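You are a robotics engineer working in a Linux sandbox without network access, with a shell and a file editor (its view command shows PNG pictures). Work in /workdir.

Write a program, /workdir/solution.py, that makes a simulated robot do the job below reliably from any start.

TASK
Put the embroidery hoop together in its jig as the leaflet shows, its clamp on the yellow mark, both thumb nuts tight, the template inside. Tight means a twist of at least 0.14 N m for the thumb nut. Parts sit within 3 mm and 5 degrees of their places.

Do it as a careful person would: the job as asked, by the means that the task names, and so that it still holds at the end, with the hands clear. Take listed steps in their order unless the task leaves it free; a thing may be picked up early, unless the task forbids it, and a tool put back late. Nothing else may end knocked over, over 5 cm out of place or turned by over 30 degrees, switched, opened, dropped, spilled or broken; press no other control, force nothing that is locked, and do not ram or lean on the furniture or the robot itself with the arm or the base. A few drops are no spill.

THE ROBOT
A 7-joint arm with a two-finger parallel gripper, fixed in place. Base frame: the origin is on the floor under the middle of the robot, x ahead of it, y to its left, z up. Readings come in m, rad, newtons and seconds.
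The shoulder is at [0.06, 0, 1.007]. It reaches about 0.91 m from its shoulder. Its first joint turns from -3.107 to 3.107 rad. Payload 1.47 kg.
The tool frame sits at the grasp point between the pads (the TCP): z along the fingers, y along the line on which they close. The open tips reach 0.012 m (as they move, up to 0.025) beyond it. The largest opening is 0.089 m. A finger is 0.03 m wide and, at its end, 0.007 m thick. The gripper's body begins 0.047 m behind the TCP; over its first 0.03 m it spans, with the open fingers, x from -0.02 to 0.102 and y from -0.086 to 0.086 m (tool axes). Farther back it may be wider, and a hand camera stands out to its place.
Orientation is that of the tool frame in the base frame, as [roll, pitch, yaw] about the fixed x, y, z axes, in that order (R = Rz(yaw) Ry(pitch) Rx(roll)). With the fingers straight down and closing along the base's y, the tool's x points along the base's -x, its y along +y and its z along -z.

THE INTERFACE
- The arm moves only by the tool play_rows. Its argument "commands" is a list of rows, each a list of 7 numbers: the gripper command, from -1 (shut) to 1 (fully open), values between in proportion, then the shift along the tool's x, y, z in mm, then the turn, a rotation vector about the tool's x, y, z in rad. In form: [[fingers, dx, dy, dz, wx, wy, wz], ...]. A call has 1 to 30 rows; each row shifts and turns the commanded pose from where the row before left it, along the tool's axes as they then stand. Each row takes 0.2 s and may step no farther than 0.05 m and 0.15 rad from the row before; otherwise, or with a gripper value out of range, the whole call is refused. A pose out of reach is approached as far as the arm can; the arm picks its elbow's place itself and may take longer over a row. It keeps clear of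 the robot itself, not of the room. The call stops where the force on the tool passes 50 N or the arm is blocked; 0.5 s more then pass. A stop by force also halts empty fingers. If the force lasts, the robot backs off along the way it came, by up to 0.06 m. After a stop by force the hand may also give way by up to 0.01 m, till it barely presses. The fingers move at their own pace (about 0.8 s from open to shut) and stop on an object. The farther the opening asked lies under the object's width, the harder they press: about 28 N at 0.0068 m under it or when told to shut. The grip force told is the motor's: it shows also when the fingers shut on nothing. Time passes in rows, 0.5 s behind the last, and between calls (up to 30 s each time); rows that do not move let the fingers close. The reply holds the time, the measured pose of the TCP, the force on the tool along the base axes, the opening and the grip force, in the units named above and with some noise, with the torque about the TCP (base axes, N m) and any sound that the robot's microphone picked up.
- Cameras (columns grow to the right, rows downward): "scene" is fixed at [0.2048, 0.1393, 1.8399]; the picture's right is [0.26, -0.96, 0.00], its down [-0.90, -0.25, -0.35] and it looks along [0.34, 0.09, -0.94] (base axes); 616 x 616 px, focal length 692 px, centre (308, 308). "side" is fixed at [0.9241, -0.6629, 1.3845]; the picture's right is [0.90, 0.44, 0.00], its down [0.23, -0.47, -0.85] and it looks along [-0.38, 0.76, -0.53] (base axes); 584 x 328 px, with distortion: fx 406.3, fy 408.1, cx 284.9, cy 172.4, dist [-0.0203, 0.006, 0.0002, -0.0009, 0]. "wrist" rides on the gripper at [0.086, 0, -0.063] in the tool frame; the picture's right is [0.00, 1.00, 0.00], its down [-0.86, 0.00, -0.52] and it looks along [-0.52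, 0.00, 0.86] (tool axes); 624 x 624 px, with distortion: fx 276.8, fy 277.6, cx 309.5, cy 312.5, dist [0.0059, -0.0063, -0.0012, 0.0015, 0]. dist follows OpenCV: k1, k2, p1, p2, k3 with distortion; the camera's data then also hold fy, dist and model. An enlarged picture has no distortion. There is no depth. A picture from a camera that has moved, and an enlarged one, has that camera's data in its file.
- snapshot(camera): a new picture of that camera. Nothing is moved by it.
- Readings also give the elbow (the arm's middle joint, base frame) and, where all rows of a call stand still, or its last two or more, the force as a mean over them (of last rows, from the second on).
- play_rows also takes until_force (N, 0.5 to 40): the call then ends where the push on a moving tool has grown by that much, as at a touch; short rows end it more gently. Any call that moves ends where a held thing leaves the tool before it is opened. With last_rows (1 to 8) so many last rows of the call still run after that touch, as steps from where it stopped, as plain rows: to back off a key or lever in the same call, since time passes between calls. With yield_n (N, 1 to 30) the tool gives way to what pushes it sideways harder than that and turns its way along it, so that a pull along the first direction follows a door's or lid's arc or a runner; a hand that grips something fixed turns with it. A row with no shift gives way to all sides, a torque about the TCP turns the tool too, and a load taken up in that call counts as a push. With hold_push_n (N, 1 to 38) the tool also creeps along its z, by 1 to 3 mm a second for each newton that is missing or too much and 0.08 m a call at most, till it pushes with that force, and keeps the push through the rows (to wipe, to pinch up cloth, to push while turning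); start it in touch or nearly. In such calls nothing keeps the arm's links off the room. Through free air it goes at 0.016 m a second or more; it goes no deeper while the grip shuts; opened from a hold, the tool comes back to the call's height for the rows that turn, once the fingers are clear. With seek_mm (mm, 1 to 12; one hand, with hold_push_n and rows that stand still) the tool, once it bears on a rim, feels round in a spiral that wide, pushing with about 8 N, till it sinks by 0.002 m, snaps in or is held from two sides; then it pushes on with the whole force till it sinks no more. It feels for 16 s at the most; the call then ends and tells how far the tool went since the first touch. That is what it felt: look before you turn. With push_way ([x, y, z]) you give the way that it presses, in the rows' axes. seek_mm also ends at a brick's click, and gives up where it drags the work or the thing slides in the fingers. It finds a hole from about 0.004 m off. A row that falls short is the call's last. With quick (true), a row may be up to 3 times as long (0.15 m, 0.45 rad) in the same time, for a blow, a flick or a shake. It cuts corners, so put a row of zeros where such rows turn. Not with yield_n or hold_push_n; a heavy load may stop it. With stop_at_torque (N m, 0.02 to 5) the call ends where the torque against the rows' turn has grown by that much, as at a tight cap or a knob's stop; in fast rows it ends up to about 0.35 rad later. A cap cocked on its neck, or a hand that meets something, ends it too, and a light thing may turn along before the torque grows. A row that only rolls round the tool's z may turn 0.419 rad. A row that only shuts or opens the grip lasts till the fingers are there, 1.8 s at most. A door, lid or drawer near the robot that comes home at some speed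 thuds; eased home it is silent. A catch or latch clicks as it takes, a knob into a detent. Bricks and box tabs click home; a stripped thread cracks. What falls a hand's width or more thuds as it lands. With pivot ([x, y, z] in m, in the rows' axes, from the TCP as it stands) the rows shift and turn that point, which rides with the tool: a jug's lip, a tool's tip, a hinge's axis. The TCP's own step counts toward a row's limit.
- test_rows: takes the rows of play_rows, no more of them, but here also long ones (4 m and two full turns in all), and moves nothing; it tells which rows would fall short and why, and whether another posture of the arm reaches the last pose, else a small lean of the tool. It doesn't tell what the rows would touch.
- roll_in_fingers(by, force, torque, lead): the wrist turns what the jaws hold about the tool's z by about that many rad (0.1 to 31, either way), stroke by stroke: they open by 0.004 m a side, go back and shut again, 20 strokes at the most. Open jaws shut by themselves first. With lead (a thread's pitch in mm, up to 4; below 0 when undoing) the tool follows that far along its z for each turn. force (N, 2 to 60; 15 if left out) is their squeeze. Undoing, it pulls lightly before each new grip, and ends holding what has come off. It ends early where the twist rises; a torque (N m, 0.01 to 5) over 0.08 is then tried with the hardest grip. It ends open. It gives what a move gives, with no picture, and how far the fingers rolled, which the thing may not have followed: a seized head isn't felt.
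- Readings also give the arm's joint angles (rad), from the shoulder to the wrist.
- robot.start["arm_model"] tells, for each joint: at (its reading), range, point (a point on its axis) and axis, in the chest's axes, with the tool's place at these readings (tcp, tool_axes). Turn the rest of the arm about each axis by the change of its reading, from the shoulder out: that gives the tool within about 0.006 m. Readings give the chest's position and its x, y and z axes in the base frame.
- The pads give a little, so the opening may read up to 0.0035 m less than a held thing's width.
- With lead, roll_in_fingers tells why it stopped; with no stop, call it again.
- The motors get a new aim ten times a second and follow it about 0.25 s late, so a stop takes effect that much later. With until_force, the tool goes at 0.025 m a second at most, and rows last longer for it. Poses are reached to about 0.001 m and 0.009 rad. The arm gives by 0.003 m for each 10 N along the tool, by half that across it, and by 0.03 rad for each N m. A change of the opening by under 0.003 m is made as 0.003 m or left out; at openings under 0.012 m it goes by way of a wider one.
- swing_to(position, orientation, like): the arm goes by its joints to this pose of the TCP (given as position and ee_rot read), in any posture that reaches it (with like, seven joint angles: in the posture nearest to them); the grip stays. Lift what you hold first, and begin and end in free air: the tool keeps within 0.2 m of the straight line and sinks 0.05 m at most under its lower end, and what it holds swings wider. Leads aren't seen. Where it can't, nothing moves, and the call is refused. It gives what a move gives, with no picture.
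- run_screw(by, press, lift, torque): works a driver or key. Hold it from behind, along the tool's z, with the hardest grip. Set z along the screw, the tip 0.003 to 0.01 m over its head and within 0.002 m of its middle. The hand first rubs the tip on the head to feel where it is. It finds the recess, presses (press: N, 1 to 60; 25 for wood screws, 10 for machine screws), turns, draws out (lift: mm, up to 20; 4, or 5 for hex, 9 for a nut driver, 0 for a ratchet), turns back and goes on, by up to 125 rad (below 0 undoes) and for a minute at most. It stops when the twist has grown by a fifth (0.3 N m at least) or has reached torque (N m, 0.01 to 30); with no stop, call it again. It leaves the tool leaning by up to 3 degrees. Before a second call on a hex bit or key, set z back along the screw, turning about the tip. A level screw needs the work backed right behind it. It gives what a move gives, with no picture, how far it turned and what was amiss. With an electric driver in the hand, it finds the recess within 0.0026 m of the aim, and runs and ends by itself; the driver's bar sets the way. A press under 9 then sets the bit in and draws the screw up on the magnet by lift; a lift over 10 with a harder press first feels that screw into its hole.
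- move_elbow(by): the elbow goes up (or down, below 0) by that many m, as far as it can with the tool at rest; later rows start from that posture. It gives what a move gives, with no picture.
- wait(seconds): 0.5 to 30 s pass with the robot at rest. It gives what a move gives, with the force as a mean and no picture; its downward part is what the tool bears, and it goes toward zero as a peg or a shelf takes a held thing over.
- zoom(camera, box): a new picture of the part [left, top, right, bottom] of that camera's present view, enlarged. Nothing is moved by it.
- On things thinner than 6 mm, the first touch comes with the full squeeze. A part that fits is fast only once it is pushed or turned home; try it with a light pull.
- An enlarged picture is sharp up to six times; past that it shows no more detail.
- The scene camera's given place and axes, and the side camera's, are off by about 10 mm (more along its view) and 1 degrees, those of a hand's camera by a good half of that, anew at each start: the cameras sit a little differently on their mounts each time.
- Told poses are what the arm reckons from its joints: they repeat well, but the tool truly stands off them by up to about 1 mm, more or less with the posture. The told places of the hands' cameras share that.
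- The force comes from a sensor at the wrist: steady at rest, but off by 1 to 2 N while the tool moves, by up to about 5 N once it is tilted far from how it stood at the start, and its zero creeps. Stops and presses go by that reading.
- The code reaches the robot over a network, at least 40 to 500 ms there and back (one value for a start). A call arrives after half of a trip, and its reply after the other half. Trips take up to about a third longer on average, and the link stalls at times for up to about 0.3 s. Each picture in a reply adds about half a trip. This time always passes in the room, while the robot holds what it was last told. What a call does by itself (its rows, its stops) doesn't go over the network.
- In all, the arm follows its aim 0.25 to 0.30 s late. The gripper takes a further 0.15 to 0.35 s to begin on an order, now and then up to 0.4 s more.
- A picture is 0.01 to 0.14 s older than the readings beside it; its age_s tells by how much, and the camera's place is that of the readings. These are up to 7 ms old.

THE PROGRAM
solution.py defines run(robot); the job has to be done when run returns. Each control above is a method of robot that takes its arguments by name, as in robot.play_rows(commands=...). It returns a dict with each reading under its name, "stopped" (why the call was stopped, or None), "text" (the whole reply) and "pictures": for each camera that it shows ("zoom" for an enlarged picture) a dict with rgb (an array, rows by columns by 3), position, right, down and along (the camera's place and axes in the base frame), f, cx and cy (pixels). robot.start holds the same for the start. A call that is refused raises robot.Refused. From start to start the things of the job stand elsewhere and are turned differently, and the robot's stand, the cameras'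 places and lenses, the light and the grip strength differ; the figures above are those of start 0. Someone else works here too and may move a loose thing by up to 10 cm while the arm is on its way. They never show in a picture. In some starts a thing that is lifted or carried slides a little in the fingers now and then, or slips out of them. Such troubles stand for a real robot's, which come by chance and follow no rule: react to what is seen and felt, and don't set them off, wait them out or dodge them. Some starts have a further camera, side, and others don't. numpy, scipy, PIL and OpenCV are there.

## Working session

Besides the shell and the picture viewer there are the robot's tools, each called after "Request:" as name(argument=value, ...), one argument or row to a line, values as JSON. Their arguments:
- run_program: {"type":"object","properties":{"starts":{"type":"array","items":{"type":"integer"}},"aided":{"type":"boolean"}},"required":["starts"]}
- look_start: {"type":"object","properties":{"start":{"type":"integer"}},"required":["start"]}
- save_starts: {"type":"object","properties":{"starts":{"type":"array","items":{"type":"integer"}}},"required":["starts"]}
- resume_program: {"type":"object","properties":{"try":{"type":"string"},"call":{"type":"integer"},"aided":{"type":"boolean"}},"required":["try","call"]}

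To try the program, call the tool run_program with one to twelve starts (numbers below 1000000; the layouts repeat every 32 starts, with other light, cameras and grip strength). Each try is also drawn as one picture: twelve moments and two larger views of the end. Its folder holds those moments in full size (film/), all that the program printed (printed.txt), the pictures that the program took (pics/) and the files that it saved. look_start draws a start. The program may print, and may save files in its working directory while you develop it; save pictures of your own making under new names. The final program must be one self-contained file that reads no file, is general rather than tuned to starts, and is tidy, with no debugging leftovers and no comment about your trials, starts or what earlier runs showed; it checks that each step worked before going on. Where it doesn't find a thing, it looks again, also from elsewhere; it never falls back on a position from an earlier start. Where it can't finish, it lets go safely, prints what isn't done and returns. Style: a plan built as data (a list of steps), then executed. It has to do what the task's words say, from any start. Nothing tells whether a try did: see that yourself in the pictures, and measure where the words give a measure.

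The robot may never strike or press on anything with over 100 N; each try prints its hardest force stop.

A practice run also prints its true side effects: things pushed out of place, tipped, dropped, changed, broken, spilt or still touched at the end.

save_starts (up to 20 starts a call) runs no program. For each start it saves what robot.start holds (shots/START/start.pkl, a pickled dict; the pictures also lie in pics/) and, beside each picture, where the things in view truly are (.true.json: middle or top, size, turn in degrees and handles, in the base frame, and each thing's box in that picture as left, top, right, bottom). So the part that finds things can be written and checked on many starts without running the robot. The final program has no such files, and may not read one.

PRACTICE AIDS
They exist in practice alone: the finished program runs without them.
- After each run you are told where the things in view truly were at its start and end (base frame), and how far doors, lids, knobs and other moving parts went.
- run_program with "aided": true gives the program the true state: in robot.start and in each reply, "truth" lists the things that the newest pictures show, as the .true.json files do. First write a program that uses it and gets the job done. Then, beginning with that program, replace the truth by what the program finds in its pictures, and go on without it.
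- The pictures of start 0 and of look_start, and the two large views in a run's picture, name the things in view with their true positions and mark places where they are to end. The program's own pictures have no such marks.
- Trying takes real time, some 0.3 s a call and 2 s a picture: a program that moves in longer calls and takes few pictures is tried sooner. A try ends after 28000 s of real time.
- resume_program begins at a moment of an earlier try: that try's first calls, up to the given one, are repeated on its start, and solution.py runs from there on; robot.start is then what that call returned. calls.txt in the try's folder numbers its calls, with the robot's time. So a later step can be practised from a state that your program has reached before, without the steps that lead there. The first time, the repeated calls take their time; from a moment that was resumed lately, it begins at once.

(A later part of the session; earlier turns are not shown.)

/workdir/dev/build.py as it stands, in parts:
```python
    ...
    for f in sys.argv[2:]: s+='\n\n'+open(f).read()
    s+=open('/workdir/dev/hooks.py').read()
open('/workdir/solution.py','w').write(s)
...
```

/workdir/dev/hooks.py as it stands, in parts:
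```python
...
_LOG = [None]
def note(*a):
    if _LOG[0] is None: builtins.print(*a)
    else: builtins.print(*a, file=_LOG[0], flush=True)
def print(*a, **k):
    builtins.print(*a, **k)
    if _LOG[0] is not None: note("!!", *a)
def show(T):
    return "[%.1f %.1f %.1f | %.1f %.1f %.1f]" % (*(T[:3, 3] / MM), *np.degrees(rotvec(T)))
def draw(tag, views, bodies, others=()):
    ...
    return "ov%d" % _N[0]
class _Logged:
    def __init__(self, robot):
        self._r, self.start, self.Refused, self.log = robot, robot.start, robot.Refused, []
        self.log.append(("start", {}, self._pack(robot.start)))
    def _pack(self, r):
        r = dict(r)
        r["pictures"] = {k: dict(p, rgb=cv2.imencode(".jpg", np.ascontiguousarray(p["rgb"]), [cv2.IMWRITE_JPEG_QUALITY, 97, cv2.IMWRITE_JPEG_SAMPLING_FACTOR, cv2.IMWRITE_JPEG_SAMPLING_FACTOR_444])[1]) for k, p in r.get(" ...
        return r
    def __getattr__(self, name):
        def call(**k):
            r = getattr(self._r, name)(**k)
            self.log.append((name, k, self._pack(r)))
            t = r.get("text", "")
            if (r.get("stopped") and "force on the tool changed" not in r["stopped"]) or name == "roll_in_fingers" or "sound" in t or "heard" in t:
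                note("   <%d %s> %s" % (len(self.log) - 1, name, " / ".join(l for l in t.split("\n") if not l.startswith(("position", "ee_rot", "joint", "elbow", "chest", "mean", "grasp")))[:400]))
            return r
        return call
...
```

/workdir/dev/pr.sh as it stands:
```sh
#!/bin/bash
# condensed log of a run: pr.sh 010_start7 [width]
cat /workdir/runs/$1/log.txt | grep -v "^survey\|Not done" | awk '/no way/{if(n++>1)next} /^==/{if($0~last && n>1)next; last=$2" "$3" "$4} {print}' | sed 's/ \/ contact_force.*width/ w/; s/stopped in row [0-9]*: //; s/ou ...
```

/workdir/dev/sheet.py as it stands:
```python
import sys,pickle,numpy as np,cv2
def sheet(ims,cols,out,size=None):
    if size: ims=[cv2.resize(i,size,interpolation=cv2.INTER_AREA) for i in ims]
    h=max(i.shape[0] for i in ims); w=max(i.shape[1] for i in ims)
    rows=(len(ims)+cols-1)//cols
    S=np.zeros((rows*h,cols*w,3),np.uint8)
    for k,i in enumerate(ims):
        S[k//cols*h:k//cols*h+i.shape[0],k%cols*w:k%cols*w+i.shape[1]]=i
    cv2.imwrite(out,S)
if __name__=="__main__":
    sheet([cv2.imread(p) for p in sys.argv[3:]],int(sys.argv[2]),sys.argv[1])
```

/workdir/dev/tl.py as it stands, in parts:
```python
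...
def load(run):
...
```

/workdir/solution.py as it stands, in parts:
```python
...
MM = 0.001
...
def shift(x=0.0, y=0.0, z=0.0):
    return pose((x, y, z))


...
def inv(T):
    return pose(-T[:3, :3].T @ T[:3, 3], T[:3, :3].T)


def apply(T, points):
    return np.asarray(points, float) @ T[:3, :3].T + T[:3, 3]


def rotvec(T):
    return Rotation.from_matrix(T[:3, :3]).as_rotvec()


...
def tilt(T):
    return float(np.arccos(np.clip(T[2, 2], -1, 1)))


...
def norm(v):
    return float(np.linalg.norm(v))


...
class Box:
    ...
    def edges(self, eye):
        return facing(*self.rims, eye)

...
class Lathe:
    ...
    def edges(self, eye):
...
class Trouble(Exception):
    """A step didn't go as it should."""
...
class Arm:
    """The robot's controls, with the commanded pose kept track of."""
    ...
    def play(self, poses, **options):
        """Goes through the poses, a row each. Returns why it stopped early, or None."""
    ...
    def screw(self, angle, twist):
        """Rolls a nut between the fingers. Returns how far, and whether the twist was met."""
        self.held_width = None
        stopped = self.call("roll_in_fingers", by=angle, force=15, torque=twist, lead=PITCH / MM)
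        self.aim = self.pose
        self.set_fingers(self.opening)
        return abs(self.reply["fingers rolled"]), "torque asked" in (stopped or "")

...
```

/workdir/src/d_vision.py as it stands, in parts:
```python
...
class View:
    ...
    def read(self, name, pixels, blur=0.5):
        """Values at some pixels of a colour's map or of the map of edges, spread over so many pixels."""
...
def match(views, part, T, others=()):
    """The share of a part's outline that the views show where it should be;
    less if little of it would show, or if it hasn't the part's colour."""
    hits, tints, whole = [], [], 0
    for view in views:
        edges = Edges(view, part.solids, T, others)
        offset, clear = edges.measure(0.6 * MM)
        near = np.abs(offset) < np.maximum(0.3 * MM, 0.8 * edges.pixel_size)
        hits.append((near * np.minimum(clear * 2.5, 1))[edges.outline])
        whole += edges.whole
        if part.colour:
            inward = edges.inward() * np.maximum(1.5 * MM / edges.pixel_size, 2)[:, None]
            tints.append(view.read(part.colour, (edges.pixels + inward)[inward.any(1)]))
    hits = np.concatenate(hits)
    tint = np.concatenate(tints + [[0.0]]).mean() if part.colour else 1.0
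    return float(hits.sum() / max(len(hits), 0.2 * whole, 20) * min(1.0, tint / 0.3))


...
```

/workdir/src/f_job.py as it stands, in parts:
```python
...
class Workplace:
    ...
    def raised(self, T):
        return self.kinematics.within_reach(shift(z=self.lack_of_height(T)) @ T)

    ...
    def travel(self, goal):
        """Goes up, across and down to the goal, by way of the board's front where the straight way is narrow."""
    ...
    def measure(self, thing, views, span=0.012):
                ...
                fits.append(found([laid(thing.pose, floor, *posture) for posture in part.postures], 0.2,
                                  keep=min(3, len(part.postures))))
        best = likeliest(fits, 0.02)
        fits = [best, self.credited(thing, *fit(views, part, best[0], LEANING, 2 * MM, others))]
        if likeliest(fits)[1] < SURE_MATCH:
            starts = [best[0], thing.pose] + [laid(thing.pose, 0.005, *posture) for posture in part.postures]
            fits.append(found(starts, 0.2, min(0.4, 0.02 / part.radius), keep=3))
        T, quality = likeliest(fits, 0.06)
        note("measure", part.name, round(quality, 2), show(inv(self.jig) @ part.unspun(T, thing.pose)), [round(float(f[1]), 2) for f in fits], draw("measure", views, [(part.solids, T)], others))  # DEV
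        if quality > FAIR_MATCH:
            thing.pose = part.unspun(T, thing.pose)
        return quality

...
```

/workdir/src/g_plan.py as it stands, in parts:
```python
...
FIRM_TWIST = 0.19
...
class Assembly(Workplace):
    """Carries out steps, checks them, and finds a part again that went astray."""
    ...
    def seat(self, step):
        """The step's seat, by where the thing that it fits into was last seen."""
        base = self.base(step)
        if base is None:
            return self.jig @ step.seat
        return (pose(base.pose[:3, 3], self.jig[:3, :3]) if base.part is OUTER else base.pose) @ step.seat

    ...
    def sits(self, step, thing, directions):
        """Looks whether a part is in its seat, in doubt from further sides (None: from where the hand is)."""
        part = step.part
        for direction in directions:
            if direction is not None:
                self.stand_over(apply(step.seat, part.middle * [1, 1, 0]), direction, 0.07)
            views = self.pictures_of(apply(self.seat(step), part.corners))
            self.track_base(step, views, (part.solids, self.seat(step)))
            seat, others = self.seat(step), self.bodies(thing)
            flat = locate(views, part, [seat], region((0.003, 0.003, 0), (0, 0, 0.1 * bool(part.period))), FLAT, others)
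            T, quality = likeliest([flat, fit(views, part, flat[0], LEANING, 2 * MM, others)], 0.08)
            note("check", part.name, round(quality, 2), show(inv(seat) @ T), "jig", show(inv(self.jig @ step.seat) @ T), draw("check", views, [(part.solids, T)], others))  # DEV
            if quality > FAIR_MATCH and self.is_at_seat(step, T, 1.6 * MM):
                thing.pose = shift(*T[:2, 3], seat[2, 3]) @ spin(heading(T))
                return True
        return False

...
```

Request:
run_program(
  starts=[0,7],
  aided=true,
)

```text
start 0: the program ran to its end; ended at 903 s after 413 calls; force stops 0; side effects: none; picture: runs/011_start0/film.png
truly, at the start (base frame, m): outer ring middle [0.295, 0.266, 0.751], turned 42.0 degrees; inner ring middle [0.893, 0.023, 0.761], turned 137.0 degrees; hoop arm middle [0.636, -0.064, 0.769], turned -45.0 degrees; hoop arm middle [0.68, -0.021, 0.769], turned -45.0 degrees; centring template middle [0.472, 0.522, 0.76], turned 153.0 degrees; thumb nut middle [0.55, 0.034, 0.754], turned 116.0 degrees; thumb nut middle [0.434, 0.362, 0.754], turned 17.0 degrees; arm rest middle [0.658, -0.043, 0.753], turned -45.0 degrees
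truly, at the end (base frame, m): outer ring middle [0.606, 0.239, 0.767], turned -45.0 degrees; inner ring middle [0.612, 0.244, 0.777], turned 135.0 degrees; hoop arm middle [0.536, 0.319, 0.787], turned 136.0 degrees; hoop arm middle [0.688, 0.17, 0.787], turned -43.0 degrees; centring template middle [0.612, 0.244, 0.776], turned 134.0 degrees; thumb nut middle [0.665, 0.192, 0.79], turned -56.0 degrees; thumb nut middle [0.559, 0.296, 0.79], turned -49.0 degrees; hoop jig middle [0.61, 0.242, 0.763], turned -45.0 degrees; hoop board middle [0.633, 0.265, 0.743], turned -45.0 degrees
Trouble: the part slipped in the fingers
calls 414 cpu 65

start 7: the program ran to its end; ended at 1098 s after 458 calls; force stops 0; side effects: none; picture: runs/011_start7/film.png
truly, at the start (base frame, m): outer ring middle [0.224, 0.446, 0.751], turned 144.0 degrees; inner ring middle [0.714, 0.119, 0.761], turned -53.0 degrees; hoop arm middle [0.53, 0.042, 0.769], turned -45.0 degrees; hoop arm middle [0.573, 0.086, 0.769], turned -45.0 degrees; centring template middle [0.32, 0.575, 0.76], turned 47.0 degrees; thumb nut middle [0.25, 0.276, 0.754], turned -116.0 degrees; thumb nut middle [0.474, 0.2, 0.754], turned 123.0 degrees; hoop jig middle [0.504, 0.349, 0.763], turned -45.0 degrees; hoop board middle [0.527, 0.371, 0.743], turned -45.0 degrees; arm rest middle [0.552, 0.064, 0.753], turned -45.0 degrees; leaflet middle [0.667, 0.512, 0.879], turned -45.0 degrees
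truly, at the end (base frame, m): outer ring middle [0.5, 0.345, 0.767], turned -45.0 degrees; inner ring middle [0.506, 0.35, 0.777], turned -45.0 degrees; hoop arm middle [0.431, 0.426, 0.787], turned 134.0 degrees; hoop arm middle [0.58, 0.274, 0.787], turned -45.0 degrees; centring template middle [0.506, 0.35, 0.776], turned 17.0 degrees; thumb nut middle [0.454, 0.403, 0.79], turned -66.0 degrees; thumb nut middle [0.558, 0.297, 0.79], turned 30.0 degrees; hoop jig middle [0.504, 0.349, 0.763], turned -45.0 degrees; hoop board middle [0.527, 0.371, 0.743], turned -45.0 degrees; arm rest middle [0.552, 0.064, 0.753], turned -45.0 degrees
truly, parts that move: order carton right wall turns from 90 (shut) to 0 (open) degrees: 2 at the start, 2 to 2 on the way, 2 at the end
Trouble: the part slipped in the fingers
calls 459 cpu 97
```

View /workdir/runs/011_start0/film.png

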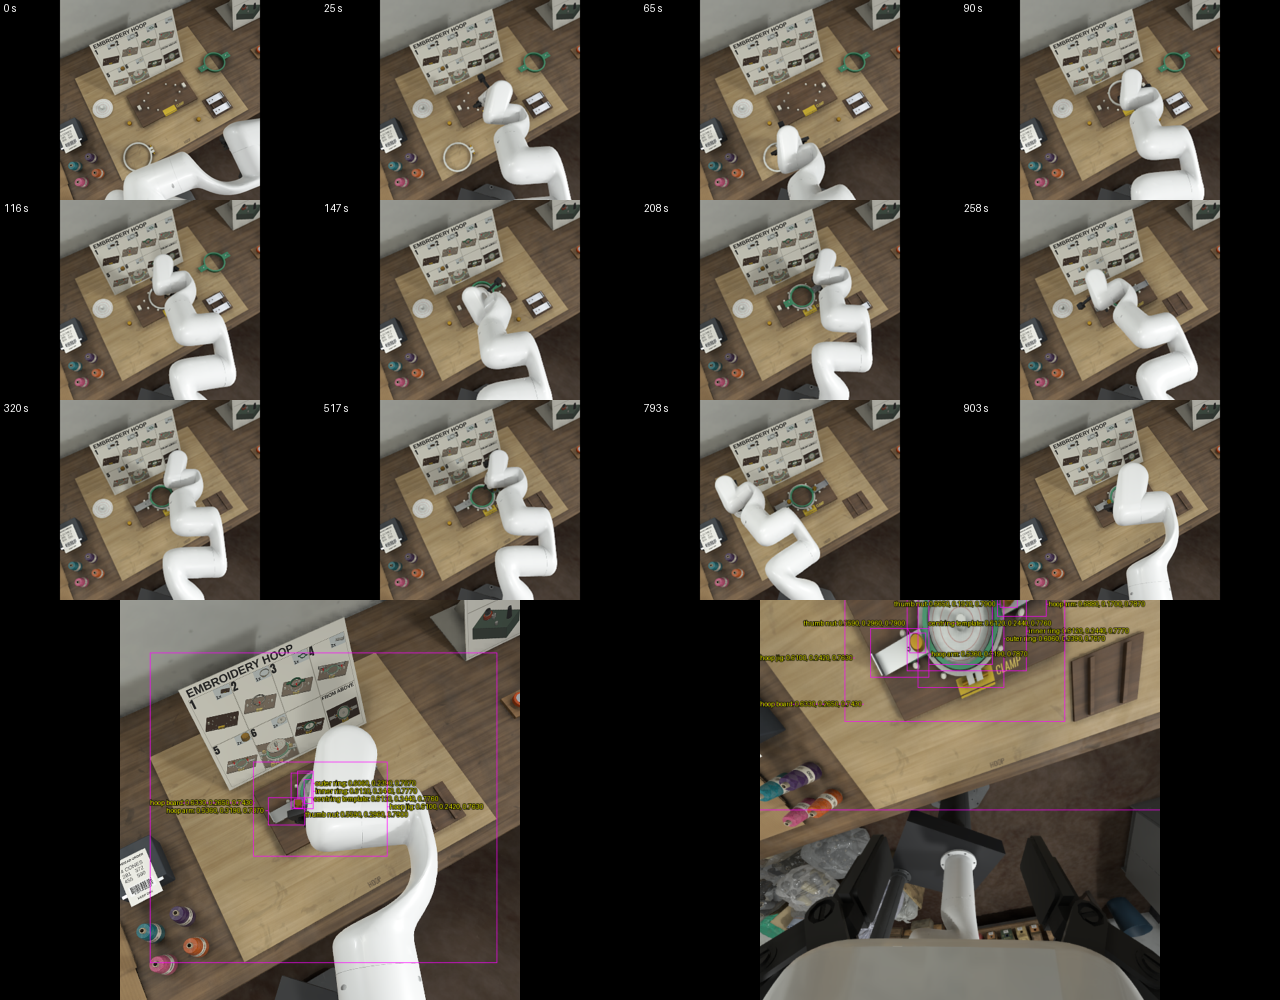

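```bash
cd /workdir && dev/pr.sh 011_start0 140 | grep -v "^base\|^above"
```

```text
jig [0.6118 0.2436 0.7622] -45.0 mount [ 90.6   1.2 -71.7] [0.9, 0.87, 0.85, 0.86, 0.87, 0.84]
== the OUT in the jig, its clamp on the yellow mark 35.1
choose OUT 0.89 [0.0 -70.6 26.4 | 180.0 0 0.0] rolls -0.03 1.15
measure OUT 0.81 [-246.9 -207.7 -15.6 | 0.1 0.2 87.2] [0.81, 0.8] ov1
measure OUT 0.83 [-246.9 -207.8 -15.6 | 0.1 0.2 87.3] [0.83, 0.82] ov2
shut OUT 0.0241 28.3 [-0.2, -0.1, -0.1] [0.5 -0.3 -0.8 | -0.1 -0.2 0.1]
grip OUT [0.89, 0.89, 0.89] change [0.2 0.6 -0.1 | 0 0.0 -0.3] w 0.0241 ov3
grip OUT [0.87, 0.87, 0.87] change [0.0 0 -0.2 | 0 0.3 -0.2] w 0.0241 ov4
lowered [0.1 0.6 0.4 | 0.2 0.2 0.2] True [-0.1, -0.3, 1.2] [0.17, -0.04, 0.01]
check OUT 0.86 [-0.3 0.9 0.3 | 0 0.1 0.5] jig [-0.3 0.9 0.3 | 0 0.1 0.5] ov5
== the INN in the OUT 116.1
choose INN 3.16 [13.9 -54.0 34.3 | -168.7 -29.7 -38.6] rolls 0.41 0.79
measure INN 0.85 [354.8 43.1 -15.7 | 0.1 0 2.3] [0.85, 0.85] ov6
measure INN 0.86 [355.0 42.7 -15.7 | 0.1 0 2.2] [0.86, 0.86] ov7
shut INN 0.0084 27.4 [-0.8, -0.4, 0.1] [0.2 0.2 -0.4 | 0.2 0.1 0.1]
grip INN [0.82, 0.82, 0.82] change [-0.9 0.3 1.0 | 0.6 0.4 0.8] w 0.0084 ov8
grip INN [0.94] change [0.0 0 0.3 | 0.1 0.1 0.1] w 0.0084 ov9
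lowered [-0.1 0.5 6.4 | 0.3 0 0.3] False [-0.8, -0.2, -0.8] [0.0, -0.09, 0.04]
check INN 0.88 [0.4 -1.0 0.4 | 0.1 0 -0.2] jig [0.5 -0.2 0.4 | 0.1 0 -0.2] ov12
== the right arm on its ear 165.2
choose ARM 2.0 [41.0 0 16.7 | 180.0 0 0.0] rolls 0.74 1.04
measure ARM 0.97 [201.6 -138.8 -1.2 | 0 0 -0.0] [0.97, 0.97] ov13
measure ARM 0.98 [201.5 -139.3 -1.0 | 0 0.0 0.0] [0.98, 0.99] ov14
shut ARM 0.0316 27.6 [-0.2, -0.3, 0.5] [-0.3 0.3 0.2 | -0.1 0.1 -0.2]
grip ARM [0.88, 0.88, 0.88] change [-0.1 -0.3 -0.4 | 0.2 0 0.1] w 0.0316 ov15
grip ARM [0.94] change [0.2 0 0.2 | -0.1 0 0.1] w 0.0316 ov16
lowered [-1.0 -0.2 0.5 | 0 0.1 0.1] True [-0.4, -0.5, 1.5] [0.06, -0.02, 0.0]
check ARM 0.95 [0.6 -0.6 0.1 | 0 0.0 -0.3] jig [-0.3 -0.2 0.1 | 0 0.0 0.2] ov19
== the left arm on its ear 213.2
choose ARM 2.19 [41.0 0 16.7 | 180.0 0 0.0] rolls 0.67 -1.76
measure ARM 0.96 [201.6 -201.0 -1.1 | 0 0.0 -0.0] [0.96, 0.96] ov20
measure ARM 0.98 [201.6 -200.9 -1.0 | 0 0 -0.0] [0.98, 0.98] ov21
shut ARM 0.0319 27.8 [-0.3, -0.1, 0.7] [0.0 -0.1 -0.7 | -0.1 0 -0.2]
grip ARM [0.9, 0.89, 0.9] change [0.0 0 0 | 0.2 0 0.1] w 0.0319 ov22
grip ARM [0.99] change [0.2 0.1 0.2 | 0 0 -0.0] w 0.0319 ov23
lowered [0 -0.5 6.1 | 0 0.3 -0.1] True [-0.2, -0.9, 2.4] [0.01, -0.05, 0.01]
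lowered [0.1 -0.4 0.5 | 0 0.2 -0.1] True [0.2, -0.7, 1.0] [0.09, -0.02, 0.01]
check ARM 0.97 [0.6 0.7 0.1 | 0 0.0 -0.0] jig [1.0 0.3 0.1 | 0 0.0 0.3] ov26
== the right NUT, tight 259.3
choose NUT 0.24 [0.0 0 27.0 | 155.9 90.0 0.0] rolls -0.19 0.56
measure NUT 0.98 [104.7 -192.1 -16.0 | 0 0 -0.0] [0.98, 0.98] ov27
measure NUT 0.95 [104.6 -192.7 -16.1 | 0 0 -0.0] [0.95, 0.97] ov28
shut NUT 0.0216 27.7 [-0.2, -0.5, 0.4] [0.1 0 -1.1 | -0.2 0 -0.0]
grip NUT [0.93] change [-0.4 -0.8 -0.7 | -0.7 0.4 -0.0] w 0.0216 ov29
grip NUT [0.93] change [0.1 0.1 0.2 | 0 0.1 -0.0] w 0.0216 ov30
lowered [0.2 -0.6 6.9 | 0 0.1 0.3] True [-0.5, -0.3, 0.0] [0.07, 0.01, 0.01]
   <209 roll_in_fingers> time: 319.8 w: 0.0328 / fingers rolled: 3.002 / strokes: 3
   <217 roll_in_fingers> time: 380.9 w: 0.0328 / fingers rolled: 13.003 / strokes: 6
   <223 roll_in_fingers> time: 437.9 w: 0.0325 / fingers rolled: 13.003 / strokes: 6
   <227 roll_in_fingers> time: 491.1 w: 0.0333 / fingers rolled: 11.24 / strokes: 6 / stopped: TIGHT
   <232 roll_in_fingers> time: 510.9 w: 0.0328 / fingers rolled: 0.471 / strokes: 2 / stopped: TIGHT
check NUT 0.91 [0.1 -0.7 0 | 0 0 0.0] jig [0.8 -1.0 0 | 0 0 0.1] ov33
== the left NUT, tight 525.2
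choose NUT 0.27 [0.0 0 27.0 | 127.3 127.3 0.0] rolls -0.03 0.79
measure NUT 0.99 [-209.1 -42.1 -16.0 | 0 0 -0.0] [0.99, 0.99] ov34
measure NUT 0.96 [-209.2 -42.5 -16.1 | 0 0 -0.0] [0.96, 0.96] ov35
shut NUT 0.0216 27.6 [-0.5, -0.6, 0.2] [0.2 0.2 0.1 | -0.1 0.2 0.2]
grip NUT [0.98] change [0.2 -0.8 -0.8 | -0.4 -0.1 0.0] w 0.0216 ov36
grip NUT [0.93] change [0 -0.1 -0.1 | 0 0 -0.0] w 0.0216 ov37
lowered [-0.1 0 7.4 | 0 0.2 -0.3] True [-0.9, -0.3, 0.4] [0.04, -0.05, 0.0]
lowered [0.5 0.2 3.8 | 0 0.3 -0.4] True [-0.1, 0.3, 0.9] [0.08, -0.03, -0.01]
   <285 roll_in_fingers> time: 590.8 w: 0.0328 / fingers rolled: 3.002 / strokes: 3
   <293 roll_in_fingers> time: 651.0 w: 0.0328 / fingers rolled: 13.003 / strokes: 6
   <296 roll_in_fingers> time: 705.0 w: 0.0325 / fingers rolled: 13.003 / strokes: 6
   <304 roll_in_fingers> time: 751.1 w: 0.0333 / fingers rolled: 8.535 / strokes: 5 / stopped: TIGHT
   <309 roll_in_fingers> time: 769.6 w: 0.0328 / fingers rolled: 0.122 / strokes: 2 / stopped: TIGHT
check NUT 0.96 [0.1 0.6 0 | 0 0 0.0] jig [-0.2 0.5 0 | 0 0 0.4] ov40
== the template inside the hoop 779.2
choose template 0.13 [0.0 0 31.7 | 142.8 109.6 0.0] rolls 0.38 -0.12
measure template 0.84 [-295.2 98.2 -15.6 | -0.1 0 -0.0] [0.84, 0.84] ov41
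measure template 0.84 [-295.0 98.0 -15.4 | -0.1 0 -0.0] [0.84, 0.84] ov42
shut template 0.016 28.4 [0.1, -0.2, 0.2] [-0.1 -0.3 -0.5 | 0 0.2 -0.1]
grip template [0.89, 0.88, 0.89] change [-0.3 0.1 0.3 | 0.1 0.1 0.0] w 0.016 ov43
   <339 play_rows> time: 806.1 w: 0 / the held thing left the tool
!! Trouble: the part slipped in the fingers
measure template 0.88 [-228.6 -5.6 -15.4 | -0.3 0.3 -0.0] [0.88, 0.88] ov44
== the template inside the hoop 822.1
choose template 0 [0.0 0 31.7 | 127.3 127.3 0.0] rolls 0.02 0.15
measure template 0.84 [-228.5 -5.5 -15.5 | -0.2 0.3 -0.0] [0.84, 0.83] ov45
measure template 0.84 [-228.4 -5.6 -15.4 | -0.2 0.2 -0.0] [0.84, 0.85] ov46
shut template 0.016 28.1 [-0.1, -0.5, 0.6] [0.2 0.2 -0.9 | 0.2 -0.1 -0.2]
grip template [0.88, 0.88, 0.88] change [0.2 0.1 0.2 | 0.2 -0.1 -0.0] w 0.016 ov47
grip template [0.78, 0.75, 0.73] change [0 0.1 0 | -0.1 0.1 -0.0] w 0.016 ov48
lowered [0.0 0.4 0.9 | 0 -0.1 -0.1] True [-0.4, -0.4, 0.8] [0.07, -0.07, 0.02]
check template 0.85 [-0.1 -0.4 0.2 | 0 0 -0.0] jig [-0.1 0.2 0.2 | 0 0 0.3] ov51
check template 0.81 [0.1 -0.3 0.1 | 0 0 -0.0] jig [0.2 0.3 0.1 | 0 0 0.4] ov53
check NUT 0.86 [0.6 0.5 0 | 0 0 -0.0] jig [0.5 0.3 0 | 0 0 0.3] ov55
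check NUT 0.8 [0.5 -0.5 0 | 0 0 0.0] jig [0.6 0.5 0 | 0 0 0.4] ov57
check ARM 0.83 [-0.2 -0.4 0.1 | 0 0.0 1.2] jig [-0.2 -0.7 0.1 | 0 0.0 1.5] ov59
check ARM 0.83 [-0.2 -0.6 0.1 | 0 0 2.2] jig [-0.1 0.4 0.1 | 0 0 2.6] ov61
check INN 0.85 [0.2 0.6 0.1 | 0 0 0.3] jig [0 0.7 0.1 | 0 0 0.3] ov63
check OUT 0.84 [-0.1 0.1 0.2 | 0 0 0.1] jig [-0.1 0.1 0.2 | 0 0 0.1] ov64
!! calls 414 cpu 65
```

```bash
cd /workdir && ls -l --time-style=full-iso runs/011_start0/log.txt runs/011_start7/log.txt runs/011_start0/film.png runs/011_start0/ov_001.jpg | cut -c30-; dev/pr.sh 011_start7 125 | grep -v "^base\|^above\|^shut\|^choose" | sed -n '1,200p' | awk '/^measure|^grip/{if($3+0>0.8||$3~/\[0.[89]/)next}{print}'; python - <<'E'
import cv2,pickle,numpy as np
L=pickle.load(open('/workdir/runs/011_start0/log.pkl','rb'))
P=[(i,r) for i,(n,k,r) in enumerate(L) if n=='snapshot']
a=cv2.imdecode(P[-1][1]['pictures']['wrist']['rgb'],1)[...,::-1]
b=cv2.imread('/workdir/runs/011_start0/pics/'+sorted(__import__('os').listdir('/workdir/runs/011_start0/pics'))[0]) 
print(sorted(__import__('os').listdir('/workdir/pics'))[:40])
c=cv2.imdecode(P[4][1]['pictures']['wrist']['rgb'],1)[...,::-1]
cv2.imwrite('/workdir/dev/s1.png',np.hstack([a,c]))
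print(L[-3][2].get('truth') and L[-3][2]['truth'][:1], [ (i,len(r.get('truth',[]))) for i,(n,k,r) in enumerate(L)][-12:])
E
```

```text
053 1970-01-01 00:00:00.000000000 +0000 runs/011_start0/film.png
581 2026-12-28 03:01:06.138567710 +0000 runs/011_start0/log.txt
880 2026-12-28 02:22:31.541499183 +0000 runs/011_start0/ov_001.jpg
766 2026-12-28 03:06:27.818360754 +0000 runs/011_start7/log.txt
jig [0.5058 0.35   0.762 ] -44.98 mount [ 86.    0.5 -73.4] [0.87, 0.87, 0.87, 0.87, 0.81, 0.87]
== the OUT in the jig, its clamp on the yellow mark 41.4
measure OUT 0.8 [-266.3 -139.0 -15.8 | 0.1 -0.1 -171.3] [0.8, 0.81] ov1
measure OUT 0.78 [-266.2 -138.9 -15.7 | 0.1 -0.2 -171.2] [0.78, 0.76, 0.76] ov2
lowered [0.2 0.1 0.1 | 0.2 0 0.2] True [0.3, -0.1, 0.4] [0.03, -0.01, 0.02]
check OUT 0.86 [0.0 0.3 0.1 | 0 0 0.6] jig [0.0 0.3 0.1 | 0 0 0.6] ov5
== the INN in the OUT 144.1
lowered [0 0.1 6.9 | 0 0 0.0] False [-0.1, 0.3, -1.1] [-0.09, 0.01, 0.01]
check INN 0.87 [-0.1 0.2 0.1 | 0 -0.1 0.1] jig [0 0.3 0.1 | 0 -0.1 0.1] ov12
== the right arm on its ear 203.5
lowered [-0.1 0.4 0.1 | 0 -0.1 0.0] False [-0.1, -0.1, 1.5] [0.03, 0.14, 0.03]
check ARM 0.88 [0.1 0.4 0.1 | 0 0 0.1] jig [0.3 0.9 0.1 | 0 0 0.1] ov19
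== the left arm on its ear 257.3
lowered [-0.1 0.1 6.1 | 0.2 0.1 -0.0] True [0.0, -0.9, 2.0] [-0.05, 0.06, -0.01]
lowered [0.1 0.3 0 | 0.2 0 -0.0] True [0.0, 0.2, 1.1] [-0.04, -0.05, 0.03]
check ARM 0.85 [0.2 0.3 0.1 | 0 0 0.1] jig [0.5 -0.2 0.1 | 0 0 0.3] ov26
== the right NUT, tight 314.7
   <196 play_rows> time: 350.8 w: 0 / the held thing left the tool
!! Trouble: the part slipped in the fingers
measure NUT 0.75 [75.4 -40.6 0.2 | 0 0 -29.3] [0.75, 0.72, 0.72] ov30
measure NUT 0.74 [75.4 -40.6 0.2 | 0 0 -28.9] [0.74, 0.73, 0.73] ov31
measure NUT 0.74 [75.4 -40.6 0.2 | 0 0 -32.1] [0.74, 0.74, 0.72] ov32
measure NUT 0 [72.5 -7.2 6.6 | -11.0 -9.2 -28.1] [0.0, 0.0, 0.0] ov33
check ARM 0.84 [0.0 0.3 0 | 0 0.0 0.2] jig [0 -0.1 0 | 0 0.0 0.3] ov35
check ARM 0.9 [-0.5 0.5 0.1 | 0 0 -0.2] jig [-0.5 1.3 0.1 | 0 0 -0.0] ov37
check INN 0.91 [-0.3 0.3 -0.1 | 0 0 0.1] jig [0 0.6 -0.1 | 0 0 0.1] ov39
check OUT 0.83 [0.4 0.2 0 | 0 0.0 0.3] jig [0.4 0.2 0 | 0 0.0 0.3] ov40
== the right NUT, tight 404.2
measure NUT 0.59 [75.4 -40.6 0.2 | 0 0.0 -29.3] [0.59, 0.5, 0.5] ov41
measure NUT 0.8 [75.3 -40.9 0.2 | 0 0.0 -29.3] [0.8, 0.79] ov42
grip NUT [0.78, 0.86, 0.78] change [1.0 -0.9 -1.9 | -3.0 -1.6 0.0] w 0.0211 ov43
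== the right NUT, tight 473.1
lowered [0.2 0.1 4.4 | 0.1 0 0.1] True [0.2, 0.4, 0.6] [0.01, 0.01, 0.01]
   <290 roll_in_fingers> time: 547.2 w: 0.034 / fingers rolled: 3.002 / strokes: 3
   <298 roll_in_fingers> time: 609.3 w: 0.0326 / fingers rolled: 13.003 / strokes: 6
   <301 roll_in_fingers> time: 663.5 w: 0.0333 / fingers rolled: 13.003 / strokes: 6
   <305 roll_in_fingers> time: 706.7 w: 0.0329 / fingers rolled: 8.884 / strokes: 5 / stopped: TIGHT
   <308 roll_in_fingers> time: 724.8 w: 0.0337 / fingers rolled: 0.175 / strokes: 2 / stopped: TIGHT
check NUT 0.91 [-0.1 -0.5 0 | 0 0 -0.0] jig [0.7 -0.9 0 | 0 0 0.1] ov51
== the left NUT, tight 739.2
lowered [0.2 0.8 4.7 | 0.4 -0.1 -0.1] True [0.1, 0.2, 0.3] [-0.04, 0.09, 0.0]
   <353 roll_in_fingers> time: 800.5 w: 0.034 / fingers rolled: 3.002 / strokes: 2
   <356 roll_in_fingers> time: 856.0 w: 0.034 / fingers rolled: 13.003 / strokes: 6
   <364 roll_in_fingers> time: 915.5 w: 0.0329 / fingers rolled: 13.003 / strokes: 6
   <372 roll_in_fingers> time: 961.8 w: 0.0333 / fingers rolled: 8.709 / strokes: 5 / stopped: TIGHT
   <375 roll_in_fingers> time: 979.2 w: 0.0326 / fingers rolled: 0.017 / strokes: 2 / stopped: TIGHT
check NUT 0.9 [0.2 0.6 0 | 0 0 0.0] jig [-0.3 0.2 0 | 0 0 -0.4] ov58
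== the template inside the hoop 996.4
lowered [-0.1 0.5 0.4 | 0 0.0 0.2] False [0.5, 0.1, 2.5] [-0.13, 0.1, 0.0]
check template 0.75 [0.2 -0.4 0.1 | 0 0 0.0] jig [0.5 -0.4 0.1 | 0 0 -0.4] ov65
check template 0.78 [0.3 -0.3 0.1 | 0 0 0.0] jig [0.3 -0.4 0.1 | 0 0 -0.4] ov67
check NUT 0.91 [0.4 0.4 0 | 0 0 -0.0] jig [0.5 -0.1 0 | 0 0 -0.4] ov69
check NUT 0.83 [0.5 -0.5 0 | 0 0 -0.0] jig [0.5 -1.1 0 | 0 0 -0.4] ov71
check ARM 0.85 [0.0 0.4 0.1 | 0 0 -0.8] jig [0.0 -0.1 0.1 | 0 0 -1.3] ov73
check ARM 0.85 [-0.3 -0.9 0.1 | 0 -0.1 0.7] jig [-0.3 -1.5 0.1 | 0 -0.1 0.3] ov75
check INN 0.85 [0.1 0.4 0 | -0.1 0 -0.4] jig [0 -0.1 0 | -0.1 0 -0.4] ov77
check OUT 0.83 [-0.1 -0.5 0.2 | 0 0 -0.0] jig [-0.1 -0.5 0.2 | 0 0 -0.0] ov78
!! calls 459 cpu 97
[]
[{'name': 'outer ring', 'centre': [0.606, 0.239, 0.767], 'size': [0.137, 0.152, 0.011], 'yaw': -45.0, 'tilt': 0, 'foot_top_z': [0.762, 0.773]}] [(402, 11), (403, 11), (404, 11), (405, 11), (406, 11), (407, 11), (408, 11), (409, 11), (410, 11), (411, 11), (412, 11), (413, 9)]
```

View /workdir/dev/s1.png

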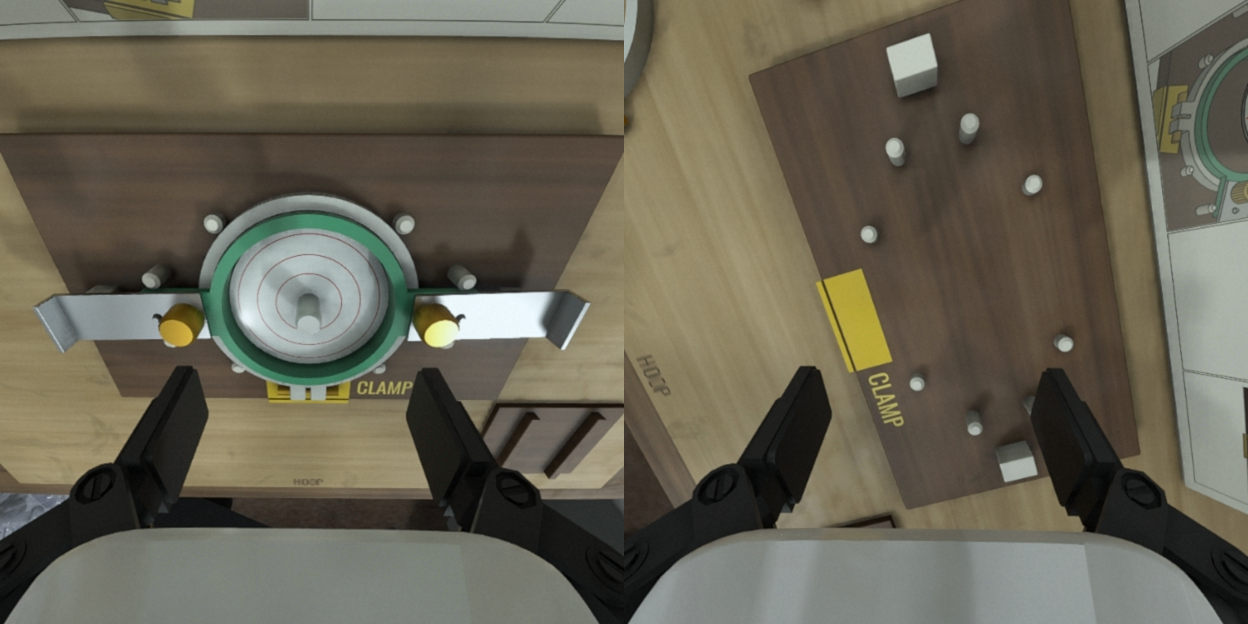

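```bash
cd /workdir && python - <<'E'
import sys; sys.path.insert(0,'dev')
from sheet import *
sheet([cv2.imread('runs/011_start7/ov_%03d.jpg'%k) for k in (30,41,42,43)],2,'dev/s1.png',(800,400))
E
grep -n "choose thumb" runs/011_start7/log.txt | cut -c1-150
```

```text
57:choose thumb nut 0.27 [0.0 0.0 27.0 | 155.9 90.0 0.0] rolls 0.18 0.8
76:choose thumb nut 31.5 [14.2 -14.2 30.8 | -56.4 -136.1 -17.4] rolls -0.56 False
83:choose thumb nut 0.27 [0.0 0.0 27.0 | 90.0 155.9 0.0] rolls 0.18 0.8
100:choose thumb nut 0.32 [0.0 0.0 27.0 | 127.3 127.3 0.0] rolls 0.18 -1.04
```

View /workdir/dev/s1.png

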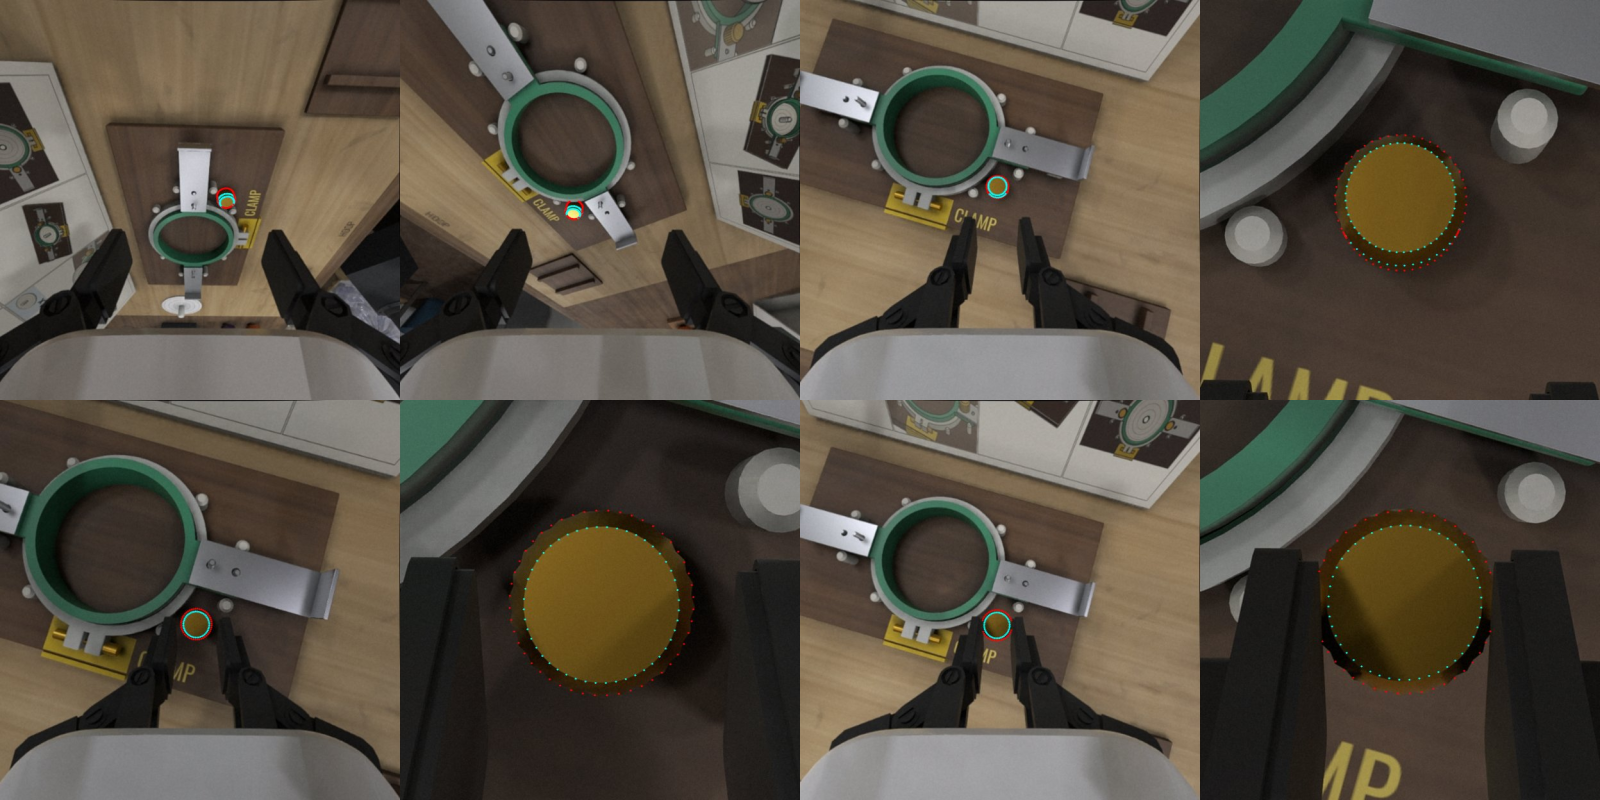

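```bash
cd /workdir && cp solution.py dev/sol_011.py && cat > dev/torture.py <<'E'
# ---- practice only: let parts go on their way, skip the screwing
MOST_TRIES = 90
BUDGET = {"outer ring": 2, "inner ring": 3, "hoop arm": 2, "thumb nut": 3, "template": 2}
_RNG, _DONE, _TRIES = [None], {}, {}
_put_in0, _play0, _sits0, _do0 = Assembly.put_in, Arm.play, Assembly.sits, Assembly.do
def _put_in(self, step, turn):
    if _RNG[0] is None: _RNG[0] = np.random.default_rng(int(abs(self.jig[0, 3]) * 1e7))
    rng = _RNG[0]
    if _DONE.get(step, 0) < BUDGET[step.part.name]:
        _DONE[step] = _DONE.get(step, 0) + 1
        goal = self.raised(shift(*rng.uniform(-0.025, 0.025, 2)) @ self.seat(step) @ turn @ inv(self.grip))
        self.arm.drop = (goal[:3, 3], rng.uniform(0.0, 0.15))
        self.travel(goal)
        self.arm.drop = (goal[:3, 3], 9)
        self.arm.play([self.arm.aim])
    return _put_in0(self, step, turn)
def _play(self, poses, **options):
    drop = getattr(self, "drop", None)
    near = [] if drop is None else [k for k, T in enumerate(poses) if norm((T[:3, 3] - drop[0])[:2]) < drop[1]]
    if not near: return _play0(self, poses, **options)
    self.drop, k = None, near[0]
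    if k > 24:
        _play0(self, poses[:k - 10]); poses, k = poses[k - 10:], 10
    batch = poses[:k + 3]; batch += [batch[-1]] * 3
    steps = [inv(a) @ b for a, b in zip([self.aim] + batch, batch)]
    wide = float(np.clip((self.opening + 0.02 - 0.0447) / 0.0441, -1, 1))
    rows = [[self.fingers if j < k - 1 else wide, *(s[:3, 3] / MM).tolist(), *rotvec(s).tolist()] for j, s in enumerate(steps)]
    note("-- released")
    self.call("play_rows", commands=rows)
    raise Trouble("released, not felt")
def _screw_down(self, step, nut):
    if self.held is not None:
        nut.pose, self.held = self.arm.pose @ self.grip, None
        self.arm.screw(3.0, FIRM_TWIST)
def _sits(self, step, thing, directions):
    if step.screwed:
        thing.pose = shift(z=0.004) @ self.seat(step); return True
    return _sits0(self, step, thing, directions)
def _do(self, step, wanted):
    _TRIES[step] = _TRIES.get(step, 0) + 1
    if _TRIES[step] > 4 + 2 * BUDGET[step.part.name]: raise RuntimeError("stuck")
    return _do0(self, step, wanted)
Assembly.put_in, Arm.play, Assembly.screw_down, Assembly.sits, Assembly.do = _put_in, _play, _screw_down, _sits, _do
E
python - <<'E'
def sub(f,a,b,n=1):
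    s=open(f).read(); assert s.count(a)>=1,(f,a); open(f,'w').write(s.replace(a,b) if n==0 else s.replace(a,b,n))
f='/workdir/src/d_vision.py'
sub(f,'''    """The share of a part's outline that the views show where it should be;
    less if little of it would show, or if it hasn't the part's colour."""
    hits, tints, whole = [], [], 0''','''    """The share of a part's outline that the views show where it should be; more for creases that show as well,
    less if little of it would show, or if it hasn't the part's colour."""
    hits, tints, whole, creases = [], [], 0, 0.0''')
sub(f,'''        hits.append((near * np.minimum(clear * 2.5, 1))[edges.outline])
''','''        shown = near * np.minimum(clear * 2.5, 1)
        hits.append(shown[edges.outline])
        creases += shown[~edges.outline].sum() ** 2 / max((~edges.outline).sum(), 1) / 2
''')
sub(f,'''float(hits.sum() / max(len(hits), 0.2 * whole, 20) * min(1.0, tint / 0.3))''','''float((hits.sum() + creases) / (max(len(hits), 0.2 * whole, 20) + creases) * min(1.0, tint / 0.3))''')
sub('/workdir/src/g_plan.py','''"jig", show(inv(self.jig @ step.seat) @ T),''','''"middle off", ((apply(inv(self.jig @ step.seat) @ T, part.middle) - part.middle) / MM)[:2].round(1),''')
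# truth beside each measurement
sub('/workdir/src/f_job.py','''[round(float(f[1]), 2) for f in fits], draw("measure"''','''[round(float(f[1]), 2) for f in fits], versus(self, part, T), draw("measure"''')
sub('/workdir/dev/hooks.py','''class _Logged:''','''def versus(job, part, T):
    """the nearest true thing of that kind, and the call's number"""
    log = getattr(job.arm.robot, "log", None)
    if not log or _LOG[0] is None: return ""
    true = [x for x in log[-1][2].get("truth", []) if part.name in x["name"] and "centre" in x]
    if not true: return "#%d" % (len(log) - 1)
    m = apply(T, part.middle)
    x = min(true, key=lambda x: norm(m - x["centre"]))
    return "#%d err %.0f tilt %.0f/%s" % (len(log) - 1, norm(m - x["centre"]) / MM, np.degrees(tilt(T)), x.get("tilt"))
class _Logged:''')
sub('/workdir/dev/hooks.py','''    builtins.print(*a, **k)
    if _LOG''','''    if "Trouble" not in str(a[0]): builtins.print(*a, **k)
    if _LOG''')
E
python dev/build.py dev dev/torture.py
```

```text
dev 1868 lines
```

Request:
run_program(
  starts=[3,10],
  aided=true,
)

```text
start 3: the program ran to its end; ended at 1531 s after 817 calls; force stops 0; side effects: none; picture: runs/012_start3/film.png
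truly, at the start (base frame, m): outer ring middle [0.326, 0.043, 0.751], turned 73.0 degrees; inner ring middle [0.631, -0.555, 0.761], turned 13.0 degrees; hoop arm middle [0.354, -0.445, 0.769], turned -90.0 degrees; hoop arm middle [0.416, -0.445, 0.769], turned -90.0 degrees; centring template middle [0.591, 0.085, 0.76], turned 73.0 degrees; thumb nut middle [0.303, -0.162, 0.754], turned 113.0 degrees; thumb nut middle [0.343, -0.296, 0.754], turned -25.0 degrees; arm rest middle [0.385, -0.445, 0.753], turned -90.0 degrees; hoop jig middle [0.553, -0.21, 0.763], turned -90.0 degrees; hoop board middle [0.585, -0.21, 0.743], turned -90.0 degrees
truly, at the end (base frame, m): outer ring middle [0.548, -0.208, 0.767], turned -89.0 degrees; inner ring middle [0.554, -0.207, 0.777], turned 90.0 degrees; hoop arm middle [0.554, -0.1, 0.787], turned 90.0 degrees; hoop arm middle [0.554, -0.315, 0.787], turned -90.0 degrees; centring template middle [0.591, 0.085, 0.76], turned 73.0 degrees; thumb nut middle [0.303, -0.162, 0.754], turned 113.0 degrees; thumb nut middle [0.522, -0.286, 0.772], turned -95.0 degrees; hoop jig middle [0.553, -0.21, 0.763], turned -90.0 degrees; hoop board middle [0.585, -0.21, 0.743], turned -90.0 degrees; leaflet middle [0.784, -0.21, 0.879], turned -90.0 degrees; arm rest middle [0.385, -0.445, 0.753], turned -90.0 degrees
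truly, parts that move: order carton right bottom flap turns from 90 (shut) to 0 (open) degrees: -0 at the start, -0 to -0 on the way, -0 at the end; order carton right wall turns from 90 (shut) to 0 (open) degrees: 2 at the start, 2 to 2 on the way, 2 at the end
Traceback (most recent call last):
  File "solution.py", line 1856, in run
    _run(robot)
    ~~~~^^^^^^^
  File "solution.py", line 1744, in run
    job.carry_out(steps)
    ~~~~~~~~~~~~~^^^^^^^
  File "solution.py", line 1865, in _carry_out
    _carry(self, steps)
    ~~~~~~^^^^^^^^^^^^^
  File "solution.py", line 1714, in carry_out
    self.do(waiting[0], [step.part for step in waiting])
    ~~~~~~~^^^^^^^^^^^^^^^^^^^^^^^^^^^^^^^^^^^^^^^^^^^^^
  File "solution.py", line 1792, in _do
    if _TRIES[step] > 4 + 2 * BUDGET[step.part.name]: raise RuntimeError("stuck")
                                                      ^^^^^^^^^^^^^^^^^^^^^^^^^^^
RuntimeError: stuck

calls 818 cpu 408

start 10: the program ran to its end; ended at 920 s after 701 calls; force stops 0; side effects: none; picture: runs/012_start10/film.png
truly, at the start (base frame, m): outer ring middle [0.372, 0.291, 0.751], turned -121.0 degrees; inner ring middle [0.849, 0.184, 0.761], turned 45.0 degrees; hoop arm middle [0.671, 0.042, 0.769], turned -45.0 degrees; hoop arm middle [0.715, 0.085, 0.769], turned -45.0 degrees; centring template middle [0.463, 0.593, 0.76], turned -144.0 degrees; thumb nut middle [0.443, 0.179, 0.754], turned 45.0 degrees; thumb nut middle [0.401, 0.46, 0.754], turned 158.0 degrees; arm rest middle [0.693, 0.063, 0.753], turned -45.0 degrees
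truly, at the end (base frame, m): outer ring middle [0.642, 0.344, 0.767], turned -45.0 degrees; inner ring middle [0.701, 0.262, 0.783], turned 103.0 degrees; hoop arm middle [0.671, 0.042, 0.769], turned -45.0 degrees; hoop arm middle [0.715, 0.085, 0.769], turned -45.0 degrees; centring template middle [0.463, 0.593, 0.76], turned -144.0 degrees; thumb nut middle [0.443, 0.179, 0.754], turned 45.0 degrees; thumb nut middle [0.401, 0.46, 0.754], turned 158.0 degrees; hoop jig middle [0.646, 0.348, 0.763], turned -45.0 degrees
Not done: the inner ring in the outer ring
Not done: the right arm on its ear
Not done: the left arm on its ear
Not done: the right thumb nut, tight
Not done: the left thumb nut, tight
Not done: the template inside the hoop
calls 702 cpu 69
```

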